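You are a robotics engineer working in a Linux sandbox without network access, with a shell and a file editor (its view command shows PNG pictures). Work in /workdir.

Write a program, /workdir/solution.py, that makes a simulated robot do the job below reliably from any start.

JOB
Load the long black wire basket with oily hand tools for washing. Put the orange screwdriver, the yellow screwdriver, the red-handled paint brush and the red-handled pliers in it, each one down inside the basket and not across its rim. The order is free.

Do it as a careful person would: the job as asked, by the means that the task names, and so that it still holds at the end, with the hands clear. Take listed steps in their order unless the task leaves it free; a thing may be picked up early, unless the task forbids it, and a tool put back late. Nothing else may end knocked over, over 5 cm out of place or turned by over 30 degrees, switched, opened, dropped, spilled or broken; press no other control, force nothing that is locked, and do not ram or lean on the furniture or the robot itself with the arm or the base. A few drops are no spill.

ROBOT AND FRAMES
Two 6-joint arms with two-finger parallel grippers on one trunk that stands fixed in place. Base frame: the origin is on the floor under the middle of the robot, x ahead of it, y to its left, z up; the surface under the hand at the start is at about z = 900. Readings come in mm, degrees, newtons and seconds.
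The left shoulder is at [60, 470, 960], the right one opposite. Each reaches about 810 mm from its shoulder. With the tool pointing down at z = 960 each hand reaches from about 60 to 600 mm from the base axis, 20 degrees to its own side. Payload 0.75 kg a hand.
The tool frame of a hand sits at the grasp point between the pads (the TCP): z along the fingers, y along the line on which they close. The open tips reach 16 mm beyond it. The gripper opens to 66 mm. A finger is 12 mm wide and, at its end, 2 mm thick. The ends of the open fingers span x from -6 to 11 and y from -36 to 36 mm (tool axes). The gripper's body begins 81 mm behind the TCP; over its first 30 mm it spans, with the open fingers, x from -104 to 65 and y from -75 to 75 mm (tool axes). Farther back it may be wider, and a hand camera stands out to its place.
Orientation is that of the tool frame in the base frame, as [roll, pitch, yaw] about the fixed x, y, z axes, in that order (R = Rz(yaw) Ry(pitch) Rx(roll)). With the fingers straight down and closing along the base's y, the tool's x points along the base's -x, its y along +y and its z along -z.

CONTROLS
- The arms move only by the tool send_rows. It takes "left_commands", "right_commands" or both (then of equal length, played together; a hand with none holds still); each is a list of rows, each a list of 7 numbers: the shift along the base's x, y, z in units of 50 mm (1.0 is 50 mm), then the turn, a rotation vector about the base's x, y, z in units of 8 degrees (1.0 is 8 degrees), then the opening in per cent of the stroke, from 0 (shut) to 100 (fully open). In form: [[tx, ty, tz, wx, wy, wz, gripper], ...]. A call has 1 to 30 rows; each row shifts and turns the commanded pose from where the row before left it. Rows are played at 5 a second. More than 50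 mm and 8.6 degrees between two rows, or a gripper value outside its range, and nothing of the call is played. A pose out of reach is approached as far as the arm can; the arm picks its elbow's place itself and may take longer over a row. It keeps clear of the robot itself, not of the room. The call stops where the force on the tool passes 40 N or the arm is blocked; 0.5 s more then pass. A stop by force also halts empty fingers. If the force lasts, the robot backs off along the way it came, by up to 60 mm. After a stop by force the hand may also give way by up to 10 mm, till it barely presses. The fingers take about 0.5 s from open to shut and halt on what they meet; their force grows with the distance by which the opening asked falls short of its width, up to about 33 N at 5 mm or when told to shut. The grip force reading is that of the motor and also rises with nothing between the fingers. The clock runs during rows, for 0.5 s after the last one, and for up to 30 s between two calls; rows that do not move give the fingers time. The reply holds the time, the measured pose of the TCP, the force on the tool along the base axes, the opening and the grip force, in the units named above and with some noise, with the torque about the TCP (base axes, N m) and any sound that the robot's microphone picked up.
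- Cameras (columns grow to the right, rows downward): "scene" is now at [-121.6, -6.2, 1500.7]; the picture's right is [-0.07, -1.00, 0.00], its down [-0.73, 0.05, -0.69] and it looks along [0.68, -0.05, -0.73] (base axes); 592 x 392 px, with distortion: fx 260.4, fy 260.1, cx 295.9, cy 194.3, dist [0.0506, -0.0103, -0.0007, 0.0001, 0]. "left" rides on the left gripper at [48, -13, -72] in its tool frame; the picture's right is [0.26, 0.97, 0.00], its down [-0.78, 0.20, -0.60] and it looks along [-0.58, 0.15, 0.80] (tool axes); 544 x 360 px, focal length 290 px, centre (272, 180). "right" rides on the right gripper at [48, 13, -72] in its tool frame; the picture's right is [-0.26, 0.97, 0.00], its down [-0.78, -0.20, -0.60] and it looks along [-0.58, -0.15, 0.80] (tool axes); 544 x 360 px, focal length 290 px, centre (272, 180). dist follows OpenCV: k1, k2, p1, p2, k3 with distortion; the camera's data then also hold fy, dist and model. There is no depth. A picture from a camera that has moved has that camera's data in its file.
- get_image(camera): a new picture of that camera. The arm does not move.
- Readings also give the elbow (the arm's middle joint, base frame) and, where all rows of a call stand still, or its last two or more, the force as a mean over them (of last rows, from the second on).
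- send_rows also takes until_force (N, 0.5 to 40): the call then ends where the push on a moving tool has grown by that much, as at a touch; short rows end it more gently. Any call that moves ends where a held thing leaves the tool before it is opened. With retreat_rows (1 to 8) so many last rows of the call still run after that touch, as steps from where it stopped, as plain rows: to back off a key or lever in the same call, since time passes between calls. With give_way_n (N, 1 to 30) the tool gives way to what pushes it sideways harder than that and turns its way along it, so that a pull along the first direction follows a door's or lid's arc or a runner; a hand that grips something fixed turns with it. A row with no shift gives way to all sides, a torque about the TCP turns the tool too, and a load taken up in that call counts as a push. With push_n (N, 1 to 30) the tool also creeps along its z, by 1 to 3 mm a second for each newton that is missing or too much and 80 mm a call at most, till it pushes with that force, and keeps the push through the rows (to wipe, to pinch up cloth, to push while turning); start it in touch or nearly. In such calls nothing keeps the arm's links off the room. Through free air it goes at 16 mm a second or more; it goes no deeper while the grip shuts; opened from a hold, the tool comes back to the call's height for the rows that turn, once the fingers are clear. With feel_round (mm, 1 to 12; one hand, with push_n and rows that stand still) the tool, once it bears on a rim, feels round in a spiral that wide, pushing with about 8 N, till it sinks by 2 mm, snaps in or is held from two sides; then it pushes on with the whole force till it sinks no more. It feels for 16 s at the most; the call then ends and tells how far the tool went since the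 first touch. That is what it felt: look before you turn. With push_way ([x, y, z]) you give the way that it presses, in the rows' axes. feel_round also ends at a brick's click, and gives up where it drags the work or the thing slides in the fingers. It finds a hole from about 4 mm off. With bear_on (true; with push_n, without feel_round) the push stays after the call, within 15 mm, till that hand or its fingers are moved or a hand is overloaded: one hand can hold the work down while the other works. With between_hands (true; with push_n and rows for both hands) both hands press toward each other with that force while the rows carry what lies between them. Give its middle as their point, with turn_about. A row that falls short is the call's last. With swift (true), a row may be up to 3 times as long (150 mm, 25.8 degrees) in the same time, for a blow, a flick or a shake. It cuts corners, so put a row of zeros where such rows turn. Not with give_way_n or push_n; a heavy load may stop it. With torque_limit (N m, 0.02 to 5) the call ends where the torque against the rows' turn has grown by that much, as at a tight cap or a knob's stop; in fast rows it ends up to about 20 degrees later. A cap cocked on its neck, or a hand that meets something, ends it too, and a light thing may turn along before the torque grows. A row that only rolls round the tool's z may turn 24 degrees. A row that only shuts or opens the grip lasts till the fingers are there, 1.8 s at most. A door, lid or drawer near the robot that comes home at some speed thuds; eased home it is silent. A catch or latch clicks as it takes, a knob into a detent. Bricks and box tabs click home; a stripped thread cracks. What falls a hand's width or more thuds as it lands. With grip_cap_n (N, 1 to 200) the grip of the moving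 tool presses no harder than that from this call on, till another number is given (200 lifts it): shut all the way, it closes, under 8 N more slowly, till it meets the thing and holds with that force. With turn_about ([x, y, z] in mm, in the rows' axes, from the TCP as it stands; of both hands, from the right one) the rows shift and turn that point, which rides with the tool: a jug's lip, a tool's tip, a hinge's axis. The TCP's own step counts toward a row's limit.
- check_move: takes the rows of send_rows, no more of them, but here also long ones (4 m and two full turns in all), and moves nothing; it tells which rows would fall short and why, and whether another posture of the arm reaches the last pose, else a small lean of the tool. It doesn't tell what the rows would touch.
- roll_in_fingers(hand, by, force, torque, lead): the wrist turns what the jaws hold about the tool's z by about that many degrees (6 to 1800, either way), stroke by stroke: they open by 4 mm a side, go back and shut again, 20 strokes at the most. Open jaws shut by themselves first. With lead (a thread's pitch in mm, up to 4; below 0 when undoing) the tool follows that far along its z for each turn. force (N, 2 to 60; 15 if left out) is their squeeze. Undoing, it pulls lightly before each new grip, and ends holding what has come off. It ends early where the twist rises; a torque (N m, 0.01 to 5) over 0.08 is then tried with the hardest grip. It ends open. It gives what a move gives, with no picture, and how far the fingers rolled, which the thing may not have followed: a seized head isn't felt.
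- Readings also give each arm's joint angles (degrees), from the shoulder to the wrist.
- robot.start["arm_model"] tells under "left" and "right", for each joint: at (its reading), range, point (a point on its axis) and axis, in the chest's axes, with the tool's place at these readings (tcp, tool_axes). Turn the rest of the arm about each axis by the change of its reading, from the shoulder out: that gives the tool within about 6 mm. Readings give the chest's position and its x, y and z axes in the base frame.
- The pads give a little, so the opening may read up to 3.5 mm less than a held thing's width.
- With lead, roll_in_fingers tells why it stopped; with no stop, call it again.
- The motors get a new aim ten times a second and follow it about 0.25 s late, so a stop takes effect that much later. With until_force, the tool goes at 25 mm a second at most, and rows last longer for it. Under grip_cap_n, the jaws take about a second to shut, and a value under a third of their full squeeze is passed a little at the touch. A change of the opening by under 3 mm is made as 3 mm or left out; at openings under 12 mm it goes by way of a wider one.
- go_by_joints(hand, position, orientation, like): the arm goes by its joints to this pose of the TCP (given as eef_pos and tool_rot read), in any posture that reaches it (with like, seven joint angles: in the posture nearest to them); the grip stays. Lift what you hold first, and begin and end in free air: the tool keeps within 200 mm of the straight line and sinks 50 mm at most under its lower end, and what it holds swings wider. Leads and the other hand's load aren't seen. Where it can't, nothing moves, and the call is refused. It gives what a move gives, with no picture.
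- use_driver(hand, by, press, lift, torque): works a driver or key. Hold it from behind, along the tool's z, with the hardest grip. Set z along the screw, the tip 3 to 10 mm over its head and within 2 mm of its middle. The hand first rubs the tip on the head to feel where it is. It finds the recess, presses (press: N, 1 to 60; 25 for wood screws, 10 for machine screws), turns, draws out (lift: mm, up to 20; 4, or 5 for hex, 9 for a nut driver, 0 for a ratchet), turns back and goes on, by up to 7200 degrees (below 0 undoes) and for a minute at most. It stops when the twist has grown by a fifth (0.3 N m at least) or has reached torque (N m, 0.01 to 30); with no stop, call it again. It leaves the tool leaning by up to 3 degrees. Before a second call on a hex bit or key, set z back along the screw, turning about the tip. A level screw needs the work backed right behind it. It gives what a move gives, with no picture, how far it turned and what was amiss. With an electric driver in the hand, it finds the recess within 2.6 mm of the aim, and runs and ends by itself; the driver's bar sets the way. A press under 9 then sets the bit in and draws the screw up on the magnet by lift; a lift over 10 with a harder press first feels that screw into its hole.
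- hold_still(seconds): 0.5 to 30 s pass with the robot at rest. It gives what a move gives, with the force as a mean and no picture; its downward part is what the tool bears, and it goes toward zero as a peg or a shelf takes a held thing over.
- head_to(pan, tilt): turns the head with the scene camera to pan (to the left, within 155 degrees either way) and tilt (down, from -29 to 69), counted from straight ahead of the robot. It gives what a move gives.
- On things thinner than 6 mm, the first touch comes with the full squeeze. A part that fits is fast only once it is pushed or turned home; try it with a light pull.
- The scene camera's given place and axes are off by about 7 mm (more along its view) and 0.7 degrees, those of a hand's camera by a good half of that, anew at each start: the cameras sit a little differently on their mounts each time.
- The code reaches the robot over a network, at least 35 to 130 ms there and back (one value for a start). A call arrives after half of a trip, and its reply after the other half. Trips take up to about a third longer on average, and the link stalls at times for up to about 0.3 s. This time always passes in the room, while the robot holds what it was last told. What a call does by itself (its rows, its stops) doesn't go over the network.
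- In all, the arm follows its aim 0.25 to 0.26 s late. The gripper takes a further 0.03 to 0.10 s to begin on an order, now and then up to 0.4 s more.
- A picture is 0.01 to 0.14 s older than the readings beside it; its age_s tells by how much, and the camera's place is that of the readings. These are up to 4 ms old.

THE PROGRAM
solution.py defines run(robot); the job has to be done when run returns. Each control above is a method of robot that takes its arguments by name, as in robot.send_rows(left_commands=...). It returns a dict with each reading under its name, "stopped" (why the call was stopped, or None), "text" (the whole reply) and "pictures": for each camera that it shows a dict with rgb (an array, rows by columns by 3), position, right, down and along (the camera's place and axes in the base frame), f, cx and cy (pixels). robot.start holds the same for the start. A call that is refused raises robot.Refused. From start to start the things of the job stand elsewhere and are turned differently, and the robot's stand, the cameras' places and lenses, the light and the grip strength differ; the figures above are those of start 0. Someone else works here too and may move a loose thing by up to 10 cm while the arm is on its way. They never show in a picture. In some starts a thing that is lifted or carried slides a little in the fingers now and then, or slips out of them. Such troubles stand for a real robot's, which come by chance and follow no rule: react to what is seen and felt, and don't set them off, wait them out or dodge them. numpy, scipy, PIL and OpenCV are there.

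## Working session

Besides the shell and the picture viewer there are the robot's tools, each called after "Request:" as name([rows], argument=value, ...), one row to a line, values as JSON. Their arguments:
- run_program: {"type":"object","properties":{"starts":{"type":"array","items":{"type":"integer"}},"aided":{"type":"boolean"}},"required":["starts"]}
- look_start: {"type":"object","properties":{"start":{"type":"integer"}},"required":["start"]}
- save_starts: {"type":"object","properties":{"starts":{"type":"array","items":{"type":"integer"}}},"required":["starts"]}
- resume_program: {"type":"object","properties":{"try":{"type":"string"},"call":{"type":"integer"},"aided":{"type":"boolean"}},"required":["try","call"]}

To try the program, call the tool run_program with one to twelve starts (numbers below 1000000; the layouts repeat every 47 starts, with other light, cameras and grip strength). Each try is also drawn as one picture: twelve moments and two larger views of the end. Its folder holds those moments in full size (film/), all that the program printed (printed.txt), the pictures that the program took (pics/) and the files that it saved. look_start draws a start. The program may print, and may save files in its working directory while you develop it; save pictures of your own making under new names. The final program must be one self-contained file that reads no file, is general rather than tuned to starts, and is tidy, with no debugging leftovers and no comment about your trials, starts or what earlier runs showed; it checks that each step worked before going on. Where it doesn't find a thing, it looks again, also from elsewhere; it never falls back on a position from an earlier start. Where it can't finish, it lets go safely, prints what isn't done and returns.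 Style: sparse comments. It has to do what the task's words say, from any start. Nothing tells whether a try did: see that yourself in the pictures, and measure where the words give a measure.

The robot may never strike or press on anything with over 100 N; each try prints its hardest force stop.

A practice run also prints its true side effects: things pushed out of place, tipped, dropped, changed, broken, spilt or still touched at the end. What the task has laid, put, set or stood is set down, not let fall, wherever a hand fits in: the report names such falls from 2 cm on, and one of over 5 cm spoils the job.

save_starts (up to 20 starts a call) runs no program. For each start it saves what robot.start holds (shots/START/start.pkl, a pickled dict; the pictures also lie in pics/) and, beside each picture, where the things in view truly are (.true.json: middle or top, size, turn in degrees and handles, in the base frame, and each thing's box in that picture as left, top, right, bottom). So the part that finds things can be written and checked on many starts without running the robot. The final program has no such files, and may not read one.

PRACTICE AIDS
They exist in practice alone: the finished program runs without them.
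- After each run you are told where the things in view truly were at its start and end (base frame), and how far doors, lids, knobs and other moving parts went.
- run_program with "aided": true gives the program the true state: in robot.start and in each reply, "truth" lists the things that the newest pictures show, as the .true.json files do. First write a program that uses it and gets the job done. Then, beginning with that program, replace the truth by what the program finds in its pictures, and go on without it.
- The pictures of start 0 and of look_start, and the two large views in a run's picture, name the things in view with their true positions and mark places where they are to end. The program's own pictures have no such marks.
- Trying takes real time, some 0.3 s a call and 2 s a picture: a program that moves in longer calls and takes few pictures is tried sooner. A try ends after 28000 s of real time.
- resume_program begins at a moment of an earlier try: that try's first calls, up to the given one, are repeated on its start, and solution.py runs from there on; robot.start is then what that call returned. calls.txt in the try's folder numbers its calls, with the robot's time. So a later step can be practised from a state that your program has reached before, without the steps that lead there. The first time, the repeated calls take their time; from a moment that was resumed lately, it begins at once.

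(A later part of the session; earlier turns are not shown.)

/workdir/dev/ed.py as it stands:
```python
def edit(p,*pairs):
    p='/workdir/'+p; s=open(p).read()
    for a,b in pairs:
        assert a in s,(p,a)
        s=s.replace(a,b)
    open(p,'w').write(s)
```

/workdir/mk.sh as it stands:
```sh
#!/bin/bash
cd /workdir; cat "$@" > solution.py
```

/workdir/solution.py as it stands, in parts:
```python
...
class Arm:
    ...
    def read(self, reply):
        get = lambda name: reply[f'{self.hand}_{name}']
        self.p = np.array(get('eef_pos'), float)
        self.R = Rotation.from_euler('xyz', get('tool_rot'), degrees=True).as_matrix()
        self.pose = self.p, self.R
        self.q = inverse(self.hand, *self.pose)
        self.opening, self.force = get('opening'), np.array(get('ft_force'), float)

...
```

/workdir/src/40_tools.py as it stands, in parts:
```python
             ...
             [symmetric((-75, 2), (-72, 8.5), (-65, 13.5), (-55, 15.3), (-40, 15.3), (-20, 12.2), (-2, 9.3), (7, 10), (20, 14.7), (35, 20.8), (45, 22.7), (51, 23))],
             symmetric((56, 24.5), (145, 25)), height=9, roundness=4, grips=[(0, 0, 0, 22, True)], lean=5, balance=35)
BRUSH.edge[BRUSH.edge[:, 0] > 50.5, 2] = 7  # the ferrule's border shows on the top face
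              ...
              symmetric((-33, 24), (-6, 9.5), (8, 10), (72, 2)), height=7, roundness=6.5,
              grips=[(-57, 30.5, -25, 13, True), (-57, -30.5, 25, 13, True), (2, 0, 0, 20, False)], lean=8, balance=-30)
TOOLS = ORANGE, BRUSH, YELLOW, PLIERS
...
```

```bash
cd /workdir && cat src/70_job.py dev/devlib.py dev/brief.sh dev/logsheet.py dev/t_plan.py
```

```text
# ---------------------------------------------------------------- the job

AREA = np.array([215, -720]), np.array([850, 600])
SAG = np.array([0, 0, -4., 0, 0, 0])
HAND_ERROR = np.array([7, 8, 5, 3.5, 3.5, 4.5])  # how far a hand may be from where it reads: shift and turn
ATTEMPTS = 7


class Moved(Trouble):
    """The tool is no longer where the hand was going."""


class Job:
    def __init__(self, robot):
        self.robot = robot
        self.arms = {hand: Arm(robot, hand) for hand in SIDE}
        self.cameras = {hand: HandCamera(arm) for hand, arm in self.arms.items()}
        self.clutter = Clutter()
        self.basket = self.scene = self.contents = None
        self.offset = np.zeros(3)  # of places in the scene picture from the same places as the hands find them
        self.errors = {}  # of each hand over the basket: shift and turn from where it reads to where it is
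        self.mirages = []  # leads from the scene picture where a hand's camera found nothing
        self.stock = {}  # area of each tool's colour inside the basket when that tool was lifted
        self.lifted, self.inside = set(), set()

    def prepare(self):
        self.park()
        view = self.survey()
        for pan, tilt in ((0, 52), (20, 47), (-20, 47), (0, 45)):
            if self.basket.score > .25:
                break
            self.robot.head_to(pan=pan, tilt=tilt)
            self.basket = None
            view = self.survey()
        if self.basket.score <= .25:
            raise Trouble('the basket was not found')
        for hand in sorted(SIDE, key=lambda hand: -SIDE[hand] * self.basket.centre[1]):
            self.inspect([hand])
            self.share_offset()
        view = view.shifted(-self.offset)
        known = [self.basket.corners(10)] + [s.points(tool) for tool in TOOLS if (s := self.on_bench(view, tool))]
        for picture in (view, *(camera.first for camera in self.cameras.values())):
            self.clutter.carve(picture, known)

    def park(self, but=None):
        for hand, arm in self.arms.items():
            if hand != but:
                arm.back_out()
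                arm.park()

    # Looking

    def survey(self):
        """Takes a scene picture and updates the basket's place."""
        view = View(self.robot.get_image(camera='scene')['pictures']['scene']).shifted(-self.offset)
        for arm in self.arms.values():
            for part in arm.parts():
                view.cover(view.free, part, 0)
        self.basket = find_basket(view, self.basket)
        return view

    def look_at(self, points, hands=SIDE):
        _, pose, hand = max(((*plan_look(self.cameras[hand], points, self.basket), hand) for hand in hands), key=lambda option: option[0])
        if pose is None:
            raise Trouble('no hand can get a view')
        self.park(but=hand)
        self.arms[hand].set_opening(66)
        self.arms[hand].swing(*pose)
        return hand, self.cameras[hand].look()

    def inspect(self, hands=SIDE):
        """Looks down into the basket. A hand's first look shows its own error, later ones how the basket has shifted."""
        basket = self.basket
        hand, view = self.look_at(np.vstack([basket.grid(FLOOR + 15, 3, 9, -15), basket.grid(RIM, 2, 9)]), hands)
        doubt = 1 if self.errors else 2
        error = self.errors.get(hand, SAG)
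        fix, wires = fit_to_basket(view, basket, error, HAND_ERROR * [doubt, doubt, 1, 1, 1, 1], 16 + 16 * doubt)
        if wires[:2].min() > 30:
            change = .6 * (fix - self.errors.setdefault(hand, fix))
            self.basket = replace(basket, centre=basket.centre - change[:3] * [1, 1, 0], yaw=basket.yaw - change[5])
            error = fix - change * [1, 1, 0, 0, 0, 1]
        view = view.shifted(error[:3], error[3:], view.hand[0])
        floor = self.basket.grid(FLOOR + 20, 40, 130, 6)
        cell = 4 * (HALF_WIDTH + 6) * (HALF_LENGTH + 6) / len(floor)
        self.contents = {tool: cell * view.sample(view.paint(tool, floor.mean(0)), floor).sum() for tool in TOOLS}
        return view

    def share_offset(self):
        """Takes the error that the hands have in common as the scene camera's."""
        if self.errors:
            common = np.mean(list(self.errors.values()), 0) * [1, 1, 0, 0, 0, 0]
            self.errors = {hand: error - common for hand, error in self.errors.items()}
            self.offset += common[:3]
            self.basket = replace(self.basket, centre=self.basket.centre - common[:3])

    def on_bench(self, view, tool, low=AREA[0], high=AREA[1]):
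        """The tool as it lies outside the basket, unless the other tool of its colour fits that place better."""
        view = view.without(self.basket.corners(-4))
        for _ in range(4):
            seen = find_tool(view, tool, low, high)
            if seen is None or seen.match < .2 or seen.score < .15:
                return None
            middle = seen.middle(tool)[:2]
            if view.hand is None and any(length(middle - place) < 30 for kind, place in self.mirages if kind is tool):
                view = view.without(seen.points(tool), 7)
                continue
            rivals = [(other, find_tool(view, other, middle - 130, middle + 130)) for other in TOOLS if other is not tool and other.hues == tool.hues]
            better = [(other, s) for other, s in rivals if s and s.score > seen.score and length(s.middle(other)[:2] - middle) < 75]
            if not better:
                return seen
            view = view.without(better[0][1].points(better[0][0]), 7)
        return None

    def on_rim(self, view, tool):
        reach = np.array([HALF_WIDTH + 90, HALF_LENGTH + 60])
        seen = find_tool(view, tool, self.basket.centre[:2] - reach, self.basket.centre[:2] + reach, level=RIM + 3)
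        return seen if seen and seen.match > .6 and seen.seen > .3 and seen.fill > .3 else None

    def search(self, tool):
        """Looks over the bench with the hands' cameras."""
        x, y, _ = self.basket.centre
        for middle in np.array([[x + 130, y], [x - 130, y], [x - 80, y - 330], [x + 130, y - 400], [x - 30, y + 350]]):
            _, view = self.look_at(np.array([[*(middle + d), BENCH] for d in itertools.product((-70, 0, 70), range(-180, 181, 60))]))
            seen = self.on_bench(view, tool, middle - 260, middle + 260)
            if seen and seen.clear:
                return seen
        return None

    def sight(self, hold, lead, reach, yaws=range(0, 360, 6)):
        view = self.cameras[hold.hand].look()
        seen = find_tool(view, hold.tool, lead.point[:2] - reach, lead.point[:2] + reach, yaws, lead.level)
        return seen if seen and seen.clear else None

    # Taking a tool

    def approach(self, tool, lead, failed):
        """Brings a hand over the tool, and plans anew as long as things turn out to lie elsewhere."""
        for _ in range(5):
            basket = self.basket
            hold = plan_pick(tool, lead, basket, self.clutter, failed)
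            if hold is None:
                raise Trouble('it is out of reach')
            arm = self.arms[hold.hand]
            self.park(but=hold.hand)
            arm.set_opening(66)
            arm.swing(*hold.above(lead, 165))
            self.survey()
            seen = self.sight(hold, lead, 170)
            if seen is None:
                failed.append(hold)
                self.mirages.append((tool, lead.middle(tool)[:2]))
                raise Trouble('it was not seen from above')
            offset = seen.middle(tool) - lead.middle(tool)
            if length(offset) < 35 and abs(wrap(seen.yaw - lead.yaw)) < 20 and self.basket is basket:
                return hold, seen
            lead = replace(seen, point=seen.point - offset * (length(offset) < 35))
        raise Moved('it was seen in a new place each time')

    def follow_down(self, hold, last, slack):
        seen = self.sight(hold, last, 30, last.yaw + np.arange(-12, 13, 4))
        if seen is None or length(hold.pose(seen)[0] - hold.pose(last)[0]) > slack:
            raise Moved('it is no longer under the hand')
        return seen

    def grasp(self, hold, seen):
        arm = self.arms[hold.hand]
        arm.set_opening(hold.width + APPROACH)
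        for height, slack in ((85, 32), (45, 18), (22, 14)):
            arm.way_out = hold.above(seen, 165)
            arm.move(*hold.above(seen, height), step=20 if height > 50 else 10, within=1.5)
            seen = self.follow_down(hold, seen, slack)
        if seen.level > BENCH:
            arm.move(*hold.pose(seen), step=6, within=1.)
        else:
            p, R = hold.above(seen, 12)
            arm.move(p, R, step=6, within=1.)
            arm.way_out = hold.lifted((p, R), 150)
            arm.touch_down(p, R, p[2] - 12)
            self.follow_down(hold, seen, 22)
            if abs(hold.axes[2, 1]) > .05:
                arm.set_opening(hold.width + RELEASE)
                arm.touch_down(arm.p, R, arm.p[2] - 6 * abs(hold.axes[2, 1]))
            elif hold.tool.height > 15:
                arm.move(*hold.lifted(arm.pose, 4))
        start = arm.pose
        arm.set_opening(0)
        arm.set_opening(0)
        if abs(arm.opening - hold.width + 1) > 8:
            raise Trouble(f'the fingers shut to {arm.opening:.0f} mm')
        arm.load, hold.width = hold.load(), max(hold.width, arm.opening + 1)
        self.lifted.add(hold.tool)
        arm.follow([hold.lifted(start, h) for h in (4, 10, 18, 28, 40, 55, 73, 93, 115, 137, 159) if hold.firm or h < 20])
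        arm.way_out = None
        return seen

    def check_hold(self, hold):
        """A picture with the held tool blanked out, and the hold as it is now."""
        arm, tool = self.arms[hold.hand], hold.tool
        view = self.cameras[hold.hand].look(empty=False)
        p, R = view.hand
        axes = R @ hold.axes.T
        seen = find_in_hand(view, tool, (p - axes @ hold.place, axes))
        if not arm.holding or seen.match < .4:
            raise Trouble('it is not in the fingers as it was taken')
        for shell in tool.shells:
            view.cover(view.free, seen.point + shell @ seen.axes.T, 0, 5)
        now = replace(hold, place=(p - seen.point) @ seen.axes, axes=seen.axes.T @ R)
        if now.like(hold):
            return view, hold
        arm.load = now.load()
        return view, now

    # Putting it down

    def descend(self, hold, drop):
        """Lowers the tool into the basket; tells whether basket and hold have stayed as they were, and gives the hold."""
        arm, basket = self.arms[hold.hand], self.basket
        (top, R), (bottom, _) = drop.hover, drop.release
        aim = lambda share: (top + (bottom - top) * share - fix[:3], rotation(-fix[3:]) @ R)
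        fix = prior = self.errors.get(hold.hand, SAG) * [1, 1, 1, 0, 0, 1]
        for share in (0, .45, 1):
            self.survey()
            view, now = self.check_hold(hold)
            if now is not hold or self.basket is not basket:
                return False, now
            found, wires = fit_to_basket(view, basket, prior, HAND_ERROR * .7, 16)
            if wires[:2].min() > 40 and length(found[:3] - prior[:3]) < 15:
                fix = found
            arm.way_out = aim(0)
            arm.move(*aim(share), step=12, within=1.5)
        self.survey()
        return self.basket is basket, hold

    def put_in(self, hold):
        arm = self.arms[hold.hand]
        _, hold = self.check_hold(hold)
        for _ in range(5):
            drop = plan_drop(hold, self.basket)
            if drop is None or drop.cost > 380:
                raise Trouble('the basket is out of reach with this hold')
            arm.swing(*drop.hover)
            there, hold = self.descend(hold, drop)
            if there:
                arm.let_go(hold.width + RELEASE)
            arm.back_out()
            if there:
                arm.let_go(66)
                return
        raise Trouble('it could not be brought into the basket')

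    def set_down(self, hold, origin):
        """Lays the held tool where it is easier to take; with a weak hold it stays just over the bench on the way."""
        arm = self.arms[hold.hand]
        arm.back_out()
        others = [s.points(tool) for tool in TOOLS if tool not in self.inside | {hold.tool} and (s := self.on_bench(self.scene, tool))]
        origin = replace(origin, point=np.r_[origin.point[:2], BENCH + hold.tool.height])
        p, R = hold.pose(plan_relay(hold, origin, self.basket, self.clutter, others))
        p, R = hold.lifted((p, R), BENCH + 20 - arm.lowest(p, R))
        above = hold.lifted((p, R), 150)
        if hold.firm:
            arm.swing(*above)
        arm.way_out = above
        arm.move(p, R, step=12, within=2.)
        arm.touch_down(p, R, p[2] - 20)
        arm.let_go(hold.width + APPROACH)

    # The whole of it

    def locate(self, tool):
        """Where the tool lies; None if it is down in the basket."""
        self.park()
        self.scene = self.survey()
        lead = self.on_bench(self.scene, tool)
        if tool in self.lifted or lead is None:
            across = self.on_rim(self.inspect(), tool)
            if across:
                return across
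            if self.contents[tool] > self.stock[tool] + .15 * tool.area:
                return None
        lead = lead or self.search(tool)
        if lead is None and not (tool in self.lifted and self.contents[tool] > .15 * tool.area):
            self.mirages.clear()
            raise Trouble('it was not found')
        return lead

    def carry(self, tool, lead, failed):
        hold, seen = self.approach(tool, lead, failed)
        arm = self.arms[hold.hand]
        try:
            seen = self.grasp(hold, seen)
            if hold.firm:
                self.put_in(hold)
            else:
                self.set_down(hold, seen)
        except Trouble as trouble:
            if not isinstance(trouble, Moved):
                failed.append(hold)
            if arm.holding and hold.firm:
                self.set_down(hold, seen)
            raise
        finally:
            if arm.grip == 0:
                arm.let_go(max(arm.opening, hold.width) + RELEASE)

    def load(self, tool):
        self.stock[tool] = self.contents[tool]
        failed = []
        for attempt in range(ATTEMPTS + 1):
            try:
                lead = self.locate(tool)
                if lead is None:
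                    self.inside.add(tool)
                    return
                if attempt < ATTEMPTS:
                    self.carry(tool, lead, failed)
            except Trouble as error:
                print(f'{tool.name}: {error}')

    def review(self):
        """Strikes off any tool that is seen outside the basket or across its rim after all."""
        above = self.inspect()
        self.park()
        scene = self.survey()
        for tool in TOOLS:
            seen = self.on_bench(scene, tool)
            if (seen and seen.seen > .7 and seen.match > .6 and seen.fill > .3) or self.on_rim(above, tool):
                self.inside.discard(tool)


def run(robot):
    job = Job(robot)
    try:
        job.prepare()
        for _ in range(2):
            left = [tool for tool in TOOLS if tool not in job.inside]
            for tool in left:
                job.load(tool)
            if left:
                job.review()
    except (Trouble, robot.Refused) as trouble:
        print(f'Stopped: {trouble}')
    missing = [tool.name for tool in TOOLS if tool not in job.inside]
    print('Not in the basket: ' + ', '.join(missing) if missing else 'All four tools are in the basket.')


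import pickle,time,traceback
np.set_printoptions(precision=1,suppress=True,linewidth=200)
LOG=[];TRUTH={};NOTES=open('notes.txt','w')
TNAME={'pliers':'ring pliers'}
def note(*a): print(*a,file=NOTES,flush=True)
class Spy:
    def __init__(s,robot): s.r=robot; s.start=robot.start; s.Refused=robot.Refused; s.n=0; s.t=0; s.take(robot.start)
    def take(s,r):
        s.t=r.get('t',s.t)
        for t in r.get('truth',[]): TRUTH[t['name']]=dict(t,t=s.t)
    def __getattr__(s,name):
        def call(**k):
            r=getattr(s.r,name)(**k); s.n+=1; s.take(r)
            if name=='get_image': s.pic=r['pictures'][k['camera']]
            if r.get('stopped'): note('   STOP call',s.n,r['stopped'])
            return r
        return call
def fmt(x):
    if isinstance(x,Sighting): return 'S(%s %.0f seen %.2f m %.2f f %.2f st %.0f sc %.2f)'%(x.point.round(),x.yaw,x.seen,x.match,x.fill,x.strain,x.score)
    if isinstance(x,Hold):
        G=x.axes; return 'H(%s %s t%.0f l%.0f %s)'%(x.hand,x.tool.name[:3],-np.degrees(np.arcsin(G[2,0]/np.hypot(G[2,0],G[2,2]))),np.degrees(np.arcsin(G[2,1])),('+' if G[0,0]>0 else '-')+('' if x.firm else ' WEAK'))
    if isinstance(x,Drop): return 'D(c%.0f %s->%s z%s)'%(x.cost,x.hover[0].round(),x.release[0].round(),(x.release[1][:,2]*10).round())
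    if isinstance(x,Basket): return 'B(%s %.1f %.2f)'%(x.centre[:2].round(),x.yaw,x.score)
    if isinstance(x,(tuple,list)): return ' '.join(map(fmt,x))
    if isinstance(x,View): return ''
    return str(x)
def truth_of(tool):
    t=TRUTH.get(TNAME.get(tool.name,tool.name))
    return t and 'T(%s yaw %.0f tilt %.0f z %s)'%(t['centre'],t['yaw'],t['tilt'],t['foot_top_z'])
CUR={}
def trace(owner,name,extra=None):
    f=getattr(owner,name) if owner else globals()[name]
    def g(*a,**k):
        for x in a:
            if isinstance(x,Hold): CUR['hold']=x
        r=f(*a,**k); note('%3d %4.0fs'%(SPY.n,SPY.t),name,fmt(r) if r is not None else '-',extra(*a) if extra else ''); return r
    setattr(owner,name,g) if owner else globals().__setitem__(name,g)
_look=HandCamera.look
def _looklog(self,*a,**k):
    v=_look(self,*a,**k); A=self.arm
    LOG.append(dict(kind='hand',n=SPY.n,hand=A.hand,pose=A.pose,opening=A.opening,pic=SPY.pic,truth=dict(TRUTH),shift=self.SHIFTS[self.votes.argmax()],load=A.load.copy(),
                    hold=CUR.get('hold') and (CUR['hold'].tool.name,CUR['hold'].place,CUR['hold'].axes),basket=CUR.get('job') and (CUR['job'].basket.centre,CUR['job'].basket.yaw),by=traceback.extract_stack()[-2].name))
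    return v
HandCamera.look=_looklog
_survey=Job.survey
def _surveylog(self,*a,**k):
    CUR['job']=self; b=self.basket; v=_survey(self,*a,**k)
    if b is not self.basket: note('%3d BASKET'%SPY.n,fmt(self.basket),TRUTH.get('mesh basket',{}).get('top'))
    LOG.append(dict(kind='scene',n=SPY.n,pic=SPY.pic,truth=dict(TRUTH),free=v.free>.5)); return v
Job.survey=_surveylog
arm_state=lambda A:'p%s op %.1f F%s'%(A.p.round(),A.opening,A.force.round())
trace(None,'plan_pick',lambda t,s,*a:fmt(s)); trace(Job,'sight'); trace(Arm,'touch_down',lambda A,p,*a:arm_state(A)+' exp %.0f'%a[1])
trace(Job,'grasp',lambda j,h,*a:arm_state(j.arms[h.hand])); trace(None,'fit_to_basket'); trace(None,'plan_relay'); trace(Job,'on_rim'); trace(Job,'search')
trace(None,'find_in_hand',lambda v,t,pose:'op %.1f '%CUR['job'].arms[CUR['hold'].hand].opening+'p%s '%v.hand[0].round()+str(truth_of(t)))
trace(Job,'inspect',lambda j,*a:fmt(j.basket)+' offset %s contents %s'%(j.offset,[int(x) for x in j.contents.values()])); trace(Job,'locate',lambda j,t:t.name+' '+str(truth_of(t))); trace(Job,'check_hold')
trace(Job,'put_in',lambda j,h,*a:fmt(CUR.get('drop'))+' '+str(truth_of(h.tool)))
_pd=plan_drop
def plan_drop(*a,**k): CUR['drop']=_pd(*a,**k); return CUR['drop']
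_print=print
def print(*a,**k):
    _print(*a,**k)
    if not k: note('  PRINT',*a)
_run=run
def run(robot):
    global SPY
    SPY=Spy(robot)
    try: _run(SPY)
    finally: pickle.dump(LOG,open('log.pkl','wb'))
#!/bin/bash
grep -v -e ' on_rim -' -e 'fit_to_basket' -e ' check_hold' "$@" | sed -e 's/screwdriver//g; s/  */ /g; s/\.0\b//g; s/\. / /g; s/\.\]/]/g; s/; the commanded pose is now the measured one//; s/ st [0-9]* sc / sc /' | cut -c1-190
import sys,glob,pickle,cv2,numpy as np
sys.path.insert(0,'/workdir/dev'); from data import sheet
ims=[]
for pat,sel in zip(sys.argv[1::2],sys.argv[2::2]):
  L=pickle.load(open(sorted(glob.glob(f'/workdir/runs/{pat}/log.pkl'))[0],'rb')); sel=eval(sel)
  for e in L:
    if not (sel(e) if callable(sel) else e['n'] in sel): continue
    im=e['pic']['rgb'][:,:,::-1]
    if e['kind']=='scene': im=im[50:290,115:478]
    im=cv2.resize(im,(408,270),interpolation=cv2.INTER_AREA); cv2.putText(im,'%s %d %s'%(pat.split('start')[-1],e['n'],e.get('by','')),(4,262),0,.55,(0,255,255),2); ims.append(im)
sheet(ims[:20],4)
exec(open('/workdir/dev/t_clutter.py').read().replace("__name__=='__main__'","0"))
def describe(h):
    G=h.axes; tilt=-np.degrees(np.arcsin(G[2,0]/np.hypot(G[2,0],G[2,2]))); lean=np.degrees(np.arcsin(G[2,1]/1))
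    return '%s t%3.0f l%3.0f %s'%(h.hand[0],tilt,lean,('+' if G[0,0]>0 else '-')+('' if h.firm else ' WEAK'))
def describe_drop(h,d,b):
    if d is None: return 'NONE'
    p,R=d.release; A=R@h.axes.T; o=p-A@h.place; L=b.axes.T@A
    balls=b.local(o+h.tool.balls@A.T)
    return 'c%3.0f z%4.0f com%4.0f low%4.0f pit%3.0f rol%3.0f m%2.0f s%3.0f'%(d.cost,p[2],o[2]+h.tool.balance*A[2,0],(balls[:,2]-h.tool.radii).min(),-np.degrees(np.arcsin(A[2,0])),np.degrees(np.arctan2(A[2,1],A[2,2])),46-(abs(balls[:,0])+h.tool.radii).max(),max(stretch(h.hand,*d.hover),stretch(h.hand,*d.release)))
if __name__=='__main__':
  for s in eval(sys.argv[1]):
    T,b,S,C=world(s)
    for t in TOOLS:
        if len(sys.argv)>2 and t.name[:2] not in sys.argv[2]: continue
        t0=time.time(); h=plan_pick(t,S[t],b,C); dt=time.time()-t0
        if h is None: print(s,t.name,'NO PICK'); continue
        print('%2d'%s,t.name[:3],describe(h),'pc%3.0f s%3.0f'%(pick_cost(h,S[t],b,C),stretch(h.hand,*h.above(S[t],0))),'|',describe_drop(h,plan_drop(h,b),b),'%.1fs'%dt,flush=True)
```

```bash
cd /workdir && python3 - <<'E'
import sys
sys.path.insert(0,'/workdir/dev'); from ed import edit
edit('src/40_tools.py',("grips=[(-57, 30.5, -25, 13, True), (-57, -30.5, 25, 13, True), (2, 0, 0, 20, False)]","grips=[(-41, 22.2, -29, 13, True), (-41, -22.2, 29, 13, True), (2, 0, 0, 20, False)]"),
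("grips=[(0, 0, 0, 22, True)], lean=5","grips=[(5, 0, 0, 23, True)], lean=5"))
E
cat dev/t_clutter.py | head -30; (timeout 550 python3 dev/t_plan.py 'range(0,18)' pl pa > /tmp/a.txt &) ; timeout 550 python3 dev/t_plan.py 'range(18,36)' pl pa > /tmp/b.txt; sleep 5; cat /tmp/a.txt /tmp/b.txt
```

```text
exec(open('/workdir/dev/lib.py').read())
import json
def world(s):
    R=FakeRobot(s); T=common.truth(s); v=View(R.start['pictures']['scene']); b=find_basket(v)
    if 'top' in T.get('mesh basket',{}): off=(b.centre-T['mesh basket']['top'])*[1,1,0]
    else:
        tp=true_pose(T,'orange screwdriver')[0]; off=(find_tool(v,ORANGE,tp[:2]-50,tp[:2]+50).point-tp)*[1,1,0]
    b=replace(b,centre=b.centre-off); v=v.shifted(-off)
    S={NAME[n][0]:Sighting(true_pose(T,n)[0],rot_z(true_pose(T,n)[1])) for n in NAME}
    known=[b.corners(10)]+[x.points(t) for t,x in S.items()]
    C=Clutter(); C.carve(v,known)
    for h in SIDE: C.carve(HandCamera(Arm(R,h)).first,known)
    return T,b,S,C
def plan_view(T,b,S,C,k=.3):
    top=((C.room==0)*(np.arange(1,16)-3)).max(2)
    im=cv2.resize(np.dstack([np.where(top>0,60+top*15,0).astype(np.uint8)]*3)[::-1,::-1],None,fx=10*k,fy=10*k,interpolation=cv2.INTER_NEAREST)
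    im=np.vstack([im,np.zeros((int(170*k),im.shape[1],3),np.uint8)])
    px=lambda P: np.stack([(855-P[:,1])*k,(895-P[:,0])*k],1).astype(np.int32)
    cv2.polylines(im,[cv2.convexHull(px(b.corners()))],True,(255,255,0))
    for t,x in S.items(): cv2.polylines(im,[cv2.convexHull(px(x.points(t)))],True,(0,255,0))
    for n in ('valve body','funnel'):
        if n in T:
            t=T[n]; P=np.array(t['centre'])+np.array([[-1,-1,0],[-1,1,0],[1,1,0],[1,-1,0]])*np.array(t['size'])/2@rot_z(t['yaw']).T
            cv2.polylines(im,[px(P)],True,(0,0,255))
    return im,px
if sys.argv[0].endswith('t_clutter.py'):
    sheet([plan_view(*world(s))[0] for s in (0,6,12,13,16,18,21,25,29,30,33,34)],3)
 0 pli r t -0 l  0 + pc  0 s557 | c218 z1072 com1050 low 984 pit-10 rol-60 m16 s492 1.8s
 1 pli r t 22 l  0 - pc  7 s471 | c173 z1053 com1025 low 961 pit 40 rol 60 m16 s525 1.5s
 2 pli r t -0 l -4 + pc 31 s567 | c204 z1069 com1053 low 957 pit-30 rol-60 m16 s558 2.2s
 3 pli r t-22 l  0 + pc  6 s530 | c164 z1051 com1019 low 952 pit 40 rol-60 m16 s528 2.1s
 4 pli r t-22 l  0 + pc  6 s542 | c164 z1051 com1019 low 952 pit 40 rol-60 m16 s549 1.6s
 5 pli r t 11 l  0 - pc  1 s494 | c207 z1059 com1032 low 996 pit 20 rol 60 m16 s530 2.0s
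 6 pli r t 22 l  0 - pc 31 s534 | c173 z1053 com1025 low 961 pit 40 rol 60 m16 s554 1.9s
 7 pli r t 22 l  0 + pc 10 s521 | c216 z1053 com1069 low 961 pit-40 rol-60 m16 s487 1.4s
 8 pli r t 22 l  0 + pc 18 s576 | c216 z1053 com1069 low 961 pit-40 rol-60 m16 s553 1.4s
 9 pli r t-33 l  0 - pc 13 s492 | c207 z1054 com1065 low 957 pit-40 rol-60 m16 s536 0.9s
10 pli r t 22 l  0 - pc  6 s533 | c175 z1048 com1020 low 967 pit 30 rol-60 m16 s567 0.9s
11 pli r t-33 l  0 + pc 13 s470 | c146 z1044 com1011 low 946 pit 40 rol 60 m16 s549 1.0s
12 pli r t 44 l  0 + pc123 s585 | c198 z1041 com1052 low 944 pit-40 rol 60 m16 s575 0.6s
13 pli r t-22 l  0 - pc 22 s556 | c220 z1057 com1070 low 962 pit-40 rol 60 m16 s562 1.6s
14 pli r t 22 l  0 + pc  6 s550 | c216 z1053 com1069 low 961 pit-40 rol-60 m16 s548 1.5s
15 pli r t-22 l  0 + pc  6 s522 | c164 z1051 com1019 low 955 pit 40 rol 60 m16 s563 3.8s
16 pli r t-33 l  0 - pc 13 s463 | c208 z1054 com1065 low 957 pit-40 rol-60 m16 s565 1.6s
17 pli r t-11 l  0 + pc  2 s561 | c198 z1068 com1038 low 971 pit 40 rol-60 m16 s550 1.8s
18 pli r t 22 l  0 + pc  6 s558 | c252 z1056 com1070 low1004 pit-10 rol 60 m16 s567 1.6s
19 pli r t-11 l  0 + pc  2 s561 | c198 z1068 com1038 low 971 pit 40 rol-60 m16 s538 1.5s
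20 pli r t-33 l  0 + pc 13 s393 | c146 z1044 com1011 low 946 pit 40 rol 60 m16 s528 1.4s
21 pli r t-33 l  0 - pc 13 s525 | c206 z1073 com1060 low 952 pit-40 rol-60 m16 s549 1.9s
22 pli r t -0 l  0 - pc  0 s523 | c214 z1073 com1054 low 972 pit-20 rol-60 m16 s486 1.5s
23 pli r t-33 l  0 + pc 16 s566 | c146 z1044 com1011 low 943 pit 40 rol-60 m16 s550 1.6s
24 pli r t 22 l  0 - pc  6 s527 | c176 z1048 com1020 low 967 pit 30 rol-60 m16 s567 1.7s
25 pli r t-33 l  0 - pc 56 s551 | c235 z1056 com1067 low 970 pit-30 rol 60 m16 s574 1.8s
26 pli r t-33 l  0 + pc 13 s434 | c146 z1044 com1011 low 946 pit 40 rol 60 m16 s523 1.4s
27 pli r t -0 l  0 + pc  0 s560 | c218 z1072 com1050 low 984 pit-10 rol-60 m16 s524 1.5s
28 pli r t 22 l  0 - pc  6 s499 | c171 z1053 com1025 low 958 pit 40 rol-60 m16 s549 1.5s
29 pli r t-33 l  0 + pc 13 s415 | c146 z1044 com1011 low 946 pit 40 rol 60 m16 s559 1.1s
30 pli r t-22 l  0 + pc  6 s507 | c164 z1051 com1019 low 952 pit 40 rol-60 m16 s541 1.1s
31 pli r t 22 l  0 + pc  6 s519 | c216 z1053 com1069 low 961 pit-40 rol-60 m16 s549 2.5s
32 pli r t-33 l  0 + pc 15 s332 | c147 z1044 com1011 low 943 pit 40 rol-60 m16 s565 1.6s
33 pli r t-11 l  0 + pc  9 s572 | c201 z1065 com1035 low 982 pit 30 rol-60 m16 s546 2.2s
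34 pli r t-33 l  0 + pc 13 s558 | c146 z1044 com1011 low 946 pit 40 rol 60 m16 s524 1.1s
35 pli r t 22 l  0 + pc 16 s561 | c216 z1053 com1069 low 961 pit-40 rol 60 m16 s559 1.5s
```

```bash
cd /workdir && cat /tmp/a.txt /tmp/b.txt | grep -c pai; ./mk.sh src/*.py dev/devlib.py && python3 -c "import ast;ast.parse(open('solution.py').read())"
```

```text
0
```

Request:
run_program(starts=[59,72,75,47], aided=true)

```text
start 59: the program ran to its end; ended at 772 s after 544 calls; force stops 1, the hardest at 40 N; side effects: hex key was pushed out of place; picture: runs/023_start59/film.png
truly, at the start (base frame, mm): orange screwdriver middle [292.0, 17.0, 920.0], turned -60.0 degrees; yellow screwdriver middle [351.0, -386.0, 913.0], turned 85.0 degrees; paint brush middle [325.0, 400.0, 908.0], turned 120.0 degrees; ring pliers middle [762.0, -379.0, 906.0], turned 73.0 degrees; shift solenoid middle [472.0, -610.0, 1011.0], turned -158.0 degrees; hex key middle [404.0, -384.0, 902.0], turned -175.0 degrees; shift solenoid middle [486.0, -642.0, 1011.0], turned -158.0 degrees; shift solenoid middle [496.0, -670.0, 1011.0], turned -158.0 degrees; valve body middle [454.0, -725.0, 1010.0], turned -158.0 degrees; shift solenoid middle [506.0, -701.0, 1011.0], turned -158.0 degrees; clutch drum middle [421.0, -709.0, 940.0], turned -90.0 degrees; shift solenoid middle [518.0, -732.0, 1011.0], turned -158.0 degrees; funnel middle [580.0, 290.0, 962.0], turned -90.0 degrees
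truly, at the end (base frame, mm): orange screwdriver middle [472.0, -2.0, 920.0], turned 82.0 degrees; yellow screwdriver middle [432.0, -108.0, 951.0], turned 105.0 degrees; paint brush middle [425.0, -20.0, 912.0], turned 88.0 degrees; ring pliers middle [437.0, 2.0, 931.0], turned -17.0 degrees; shift solenoid middle [472.0, -610.0, 1011.0], turned -158.0 degrees; shift solenoid middle [486.0, -642.0, 1011.0], turned -158.0 degrees; valve body middle [454.0, -725.0, 1010.0], turned -158.0 degrees; clutch drum middle [421.0, -709.0, 940.0], turned -90.0 degrees; shift solenoid middle [496.0, -670.0, 1011.0], turned -158.0 degrees; shift solenoid middle [506.0, -701.0, 1011.0], turned -158.0 degrees; shift solenoid middle [518.0, -732.0, 1011.0], turned -158.0 degrees; shift solenoid middle [536.0, -788.0, 1011.0], turned -158.0 degrees
truly, parts that move: tester on key slides from 0 (shut) to 2 (open) mm: -0 at the start, -0 to -0 on the way, -0 at the end; test key slides from 0 (shut) to 2 (open) mm: -0 at the start, -0 to -0 on the way, -0 at the end; pliers handle turns from 0 (shut) to 24 (open) degrees: -0 at the start, -0 to 5.1 on the way, 2.8 at the end
yellow screwdriver: stopped in row 1 (right hand): the force on the tool passed its limit at 40 N (the readings are from after the stop); the commanded pose is now the measured one
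pliers: it is not in the fingers as it was taken
pliers: stopped in row 7 (right hand): the held thing left the tool; the commanded pose is now the measured one
pliers: it is no longer under the hand
pliers: stopped in row 1 (right hand): the held thing left the tool; the commanded pose is now the measured one
All four tools are in the basket.

start 72: the program ran to its end; ended at 513 s after 357 calls; force stops 0; side effects: none; picture: runs/023_start72/film.png
truly, at the start (base frame, mm): orange screwdriver middle [360.0, -49.0, 920.0], turned -90.0 degrees; mesh basket top [453.0, 33.0, 905.0], turned -88.0 degrees; yellow screwdriver middle [377.0, -323.0, 913.0], turned 160.0 degrees; paint brush middle [326.0, 262.0, 908.0], turned -90.0 degrees; ring pliers middle [546.0, -530.0, 906.0], turned -58.0 degrees; hex key middle [454.0, -434.0, 902.0], turned -175.0 degrees; shift solenoid middle [522.0, -660.0, 1011.0], turned -158.0 degrees; shift solenoid middle [536.0, -692.0, 1011.0], turned -158.0 degrees; pliers handle middle [560.0, -578.0, 906.0], turned to -0.0 degrees (shut 0.0, open 24.0); shift solenoid middle [546.0, -720.0, 1011.0], turned -158.0 degrees; clutch drum middle [471.0, -759.0, 940.0], turned -90.0 degrees; valve body middle [504.0, -775.0, 1010.0], turned -158.0 degrees; shift solenoid middle [556.0, -751.0, 1011.0], turned -158.0 degrees; shift solenoid middle [568.0, -782.0, 1011.0], turned -158.0 degrees
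truly, at the end (base frame, mm): orange screwdriver middle [447.0, 42.0, 924.0], turned 99.0 degrees; yellow screwdriver middle [490.0, 23.0, 914.0], turned 92.0 degrees; paint brush middle [458.0, 105.0, 930.0], turned -103.0 degrees; ring pliers middle [443.0, -16.0, 948.0], turned -13.0 degrees; shift solenoid middle [522.0, -660.0, 1011.0], turned -158.0 degrees; shift solenoid middle [536.0, -692.0, 1011.0], turned -158.0 degrees; clutch drum middle [471.0, -759.0, 940.0], turned -90.0 degrees; valve body middle [504.0, -775.0, 1010.0], turned -158.0 degrees; shift solenoid middle [546.0, -720.0, 1011.0], turned -158.0 degrees; shift solenoid middle [556.0, -751.0, 1011.0], turned -158.0 degrees
truly, parts that move: pliers handle turns from 0 (shut) to 24 (open) degrees: -0 at the start, -0 to 3.6 on the way, 3.6 at the end; test key slides from 0 (shut) to 2 (open) mm: -0 at the start, -0 to -0 on the way, -0 at the end; tester on key slides from 0 (shut) to 2 (open) mm: -0 at the start, -0 to -0 on the way, -0 at the end
paint brush: it is no longer under the hand
pliers: stopped in row 8 (right hand): the held thing left the tool; the commanded pose is now the measured one
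pliers: stopped in row 7 (right hand): the held thing left the tool; the commanded pose is now the measured one
All four tools are in the basket.

start 75: the program ran to its end; ended at 529 s after 371 calls; force stops 0; side effects: none; picture: runs/023_start75/film.png
truly, at the start (base frame, mm): orange screwdriver middle [313.0, -72.0, 920.0], turned -81.0 degrees; yellow screwdriver middle [329.0, -372.0, 913.0], turned -111.0 degrees; paint brush middle [405.0, 234.0, 908.0], turned 53.0 degrees; ring pliers middle [628.0, -518.0, 906.0], turned -171.0 degrees; hex key middle [454.0, -484.0, 902.0], turned -175.0 degrees; shift solenoid middle [522.0, -710.0, 1011.0], turned -158.0 degrees; pliers handle middle [578.0, -512.0, 906.0], turned to -0.0 degrees (shut 0.0, open 24.0); shift solenoid middle [536.0, -742.0, 1011.0], turned -158.0 degrees; mesh basket middle [463.0, -176.0, 972.0], turned -92.0 degrees; clutch drum middle [471.0, -809.0, 940.0], turned -90.0 degrees; valve body middle [504.0, -825.0, 1010.0], turned -158.0 degrees
truly, at the end (base frame, mm): orange screwdriver middle [502.0, -134.0, 917.0], turned -88.0 degrees; mesh basket top [463.0, -177.0, 905.0], turned -93.0 degrees; yellow screwdriver middle [427.0, -157.0, 926.0], turned 87.0 degrees; paint brush middle [464.0, -209.0, 912.0], turned 98.0 degrees; ring pliers middle [465.0, -198.0, 926.0], turned -12.0 degrees; shift solenoid middle [522.0, -710.0, 1011.0], turned -158.0 degrees; hex key middle [454.0, -484.0, 902.0], turned -175.0 degrees; shift solenoid middle [536.0, -742.0, 1011.0], turned -158.0 degrees; clutch drum middle [471.0, -809.0, 940.0], turned -90.0 degrees; shift solenoid middle [546.0, -770.0, 1011.0], turned -158.0 degrees; valve body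 middle [504.0, -825.0, 1010.0], turned -158.0 degrees; shift solenoid middle [556.0, -801.0, 1011.0], turned -158.0 degrees
truly, parts that move: pliers handle turns from 0 (shut) to 24 (open) degrees: -0 at the start, -0 to 13.3 on the way, 13.3 at the end; bath start key slides from 0 (shut) to 2 (open) mm: -0 at the start, -0 to -0 on the way, -0 at the end; bath heat key slides from 0 (shut) to 2 (open) mm: -0 at the start, -0 to -0 on the way, -0 at the end; pump hub bush slides from 0 (shut) to 15 (open) mm: 0 at the start, 0 to 0 on the way, 0 at the end; test key slides from 0 (shut) to 2 (open) mm: -0 at the start, -0 to -0 on the way, -0 at the end; tester on key slides from 0 (shut) to 2 (open) mm: -0 at the start, -0 to -0 on the way, -0 at the end
paint brush: the basket is out of reach with this hold
paint brush: it is not in the fingers as it was taken
All four tools are in the basket.

start 47: the program ran to its end; ended at 436 s after 310 calls; force stops 0; side effects: none; picture: runs/023_start47/film.png
truly, at the start (base frame, mm): orange screwdriver middle [261.0, 33.0, 920.0], turned 96.0 degrees; yellow screwdriver middle [323.0, -393.0, 913.0], turned -100.0 degrees; paint brush middle [426.0, 271.0, 908.0], turned 91.0 degrees; ring pliers middle [599.0, -441.0, 906.0], turned 94.0 degrees; hex key middle [404.0, -434.0, 902.0], turned -175.0 degrees; shift solenoid middle [472.0, -660.0, 1011.0], turned -158.0 degrees; shift solenoid middle [486.0, -692.0, 1011.0], turned -158.0 degrees; shift solenoid middle [496.0, -720.0, 1011.0], turned -158.0 degrees; valve body middle [454.0, -775.0, 1010.0], turned -158.0 degrees; clutch drum middle [421.0, -759.0, 940.0], turned -90.0 degrees; pliers handle middle [609.0, -393.0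, 906.0], turned to -0.0 degrees (shut 0.0, open 24.0); shift solenoid middle [518.0, -782.0, 1011.0], turned -158.0 degrees; funnel middle [580.0, 240.0, 962.0], turned -90.0 degrees
truly, at the end (base frame, mm): orange screwdriver middle [413.0, -87.0, 924.0], turned 91.0 degrees; yellow screwdriver middle [473.0, -40.0, 927.0], turned -77.0 degrees; paint brush middle [459.0, -53.0, 912.0], turned 92.0 degrees; ring pliers middle [450.0, -59.0, 933.0], turned -10.0 degrees; shift solenoid middle [472.0, -660.0, 1011.0], turned -158.0 degrees; shift solenoid middle [486.0, -692.0, 1011.0], turned -158.0 degrees; valve body middle [454.0, -775.0, 1010.0], turned -158.0 degrees; clutch drum middle [421.0, -759.0, 940.0], turned -90.0 degrees; shift solenoid middle [496.0, -720.0, 1011.0], turned -158.0 degrees; shift solenoid middle [506.0, -751.0, 1011.0], turned -158.0 degrees; shift solenoid middle [518.0, -782.0, 1011.0], turned -158.0 degrees
truly, parts that move: pliers handle turns from 0 (shut) to 24 (open) degrees: -0 at the start, -0 to 15.8 on the way, 15.8 at the end; test key slides from 0 (shut) to 2 (open) mm: -0 at the start, -0 to -0 on the way, -0 at the end; tester on key slides from 0 (shut) to 2 (open) mm: -0 at the start, -0 to -0 on the way, -0 at the end; pump hub bush slides from 0 (shut) to 15 (open) mm: 0 at the start, 0 to 0 on the way, 0 at the end; bath heat key slides from 0 (shut) to 2 (open) mm: -0 at the start, -0 to -0 on the way, -0 at the end; bath start key slides from 0 (shut) to 2 (open) mm: -0 at the start, -0 to -0 on the way, -0 at the end; probe arm turns from -9 (shut) to 106 (open) degrees: 106 at the start, 106 to 106 on the way, 106 at the end
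yellow screwdriver: stopped in row 8 (right hand): the held thing left the tool; the commanded pose is now the measured one
All four tools are in the basket.
```

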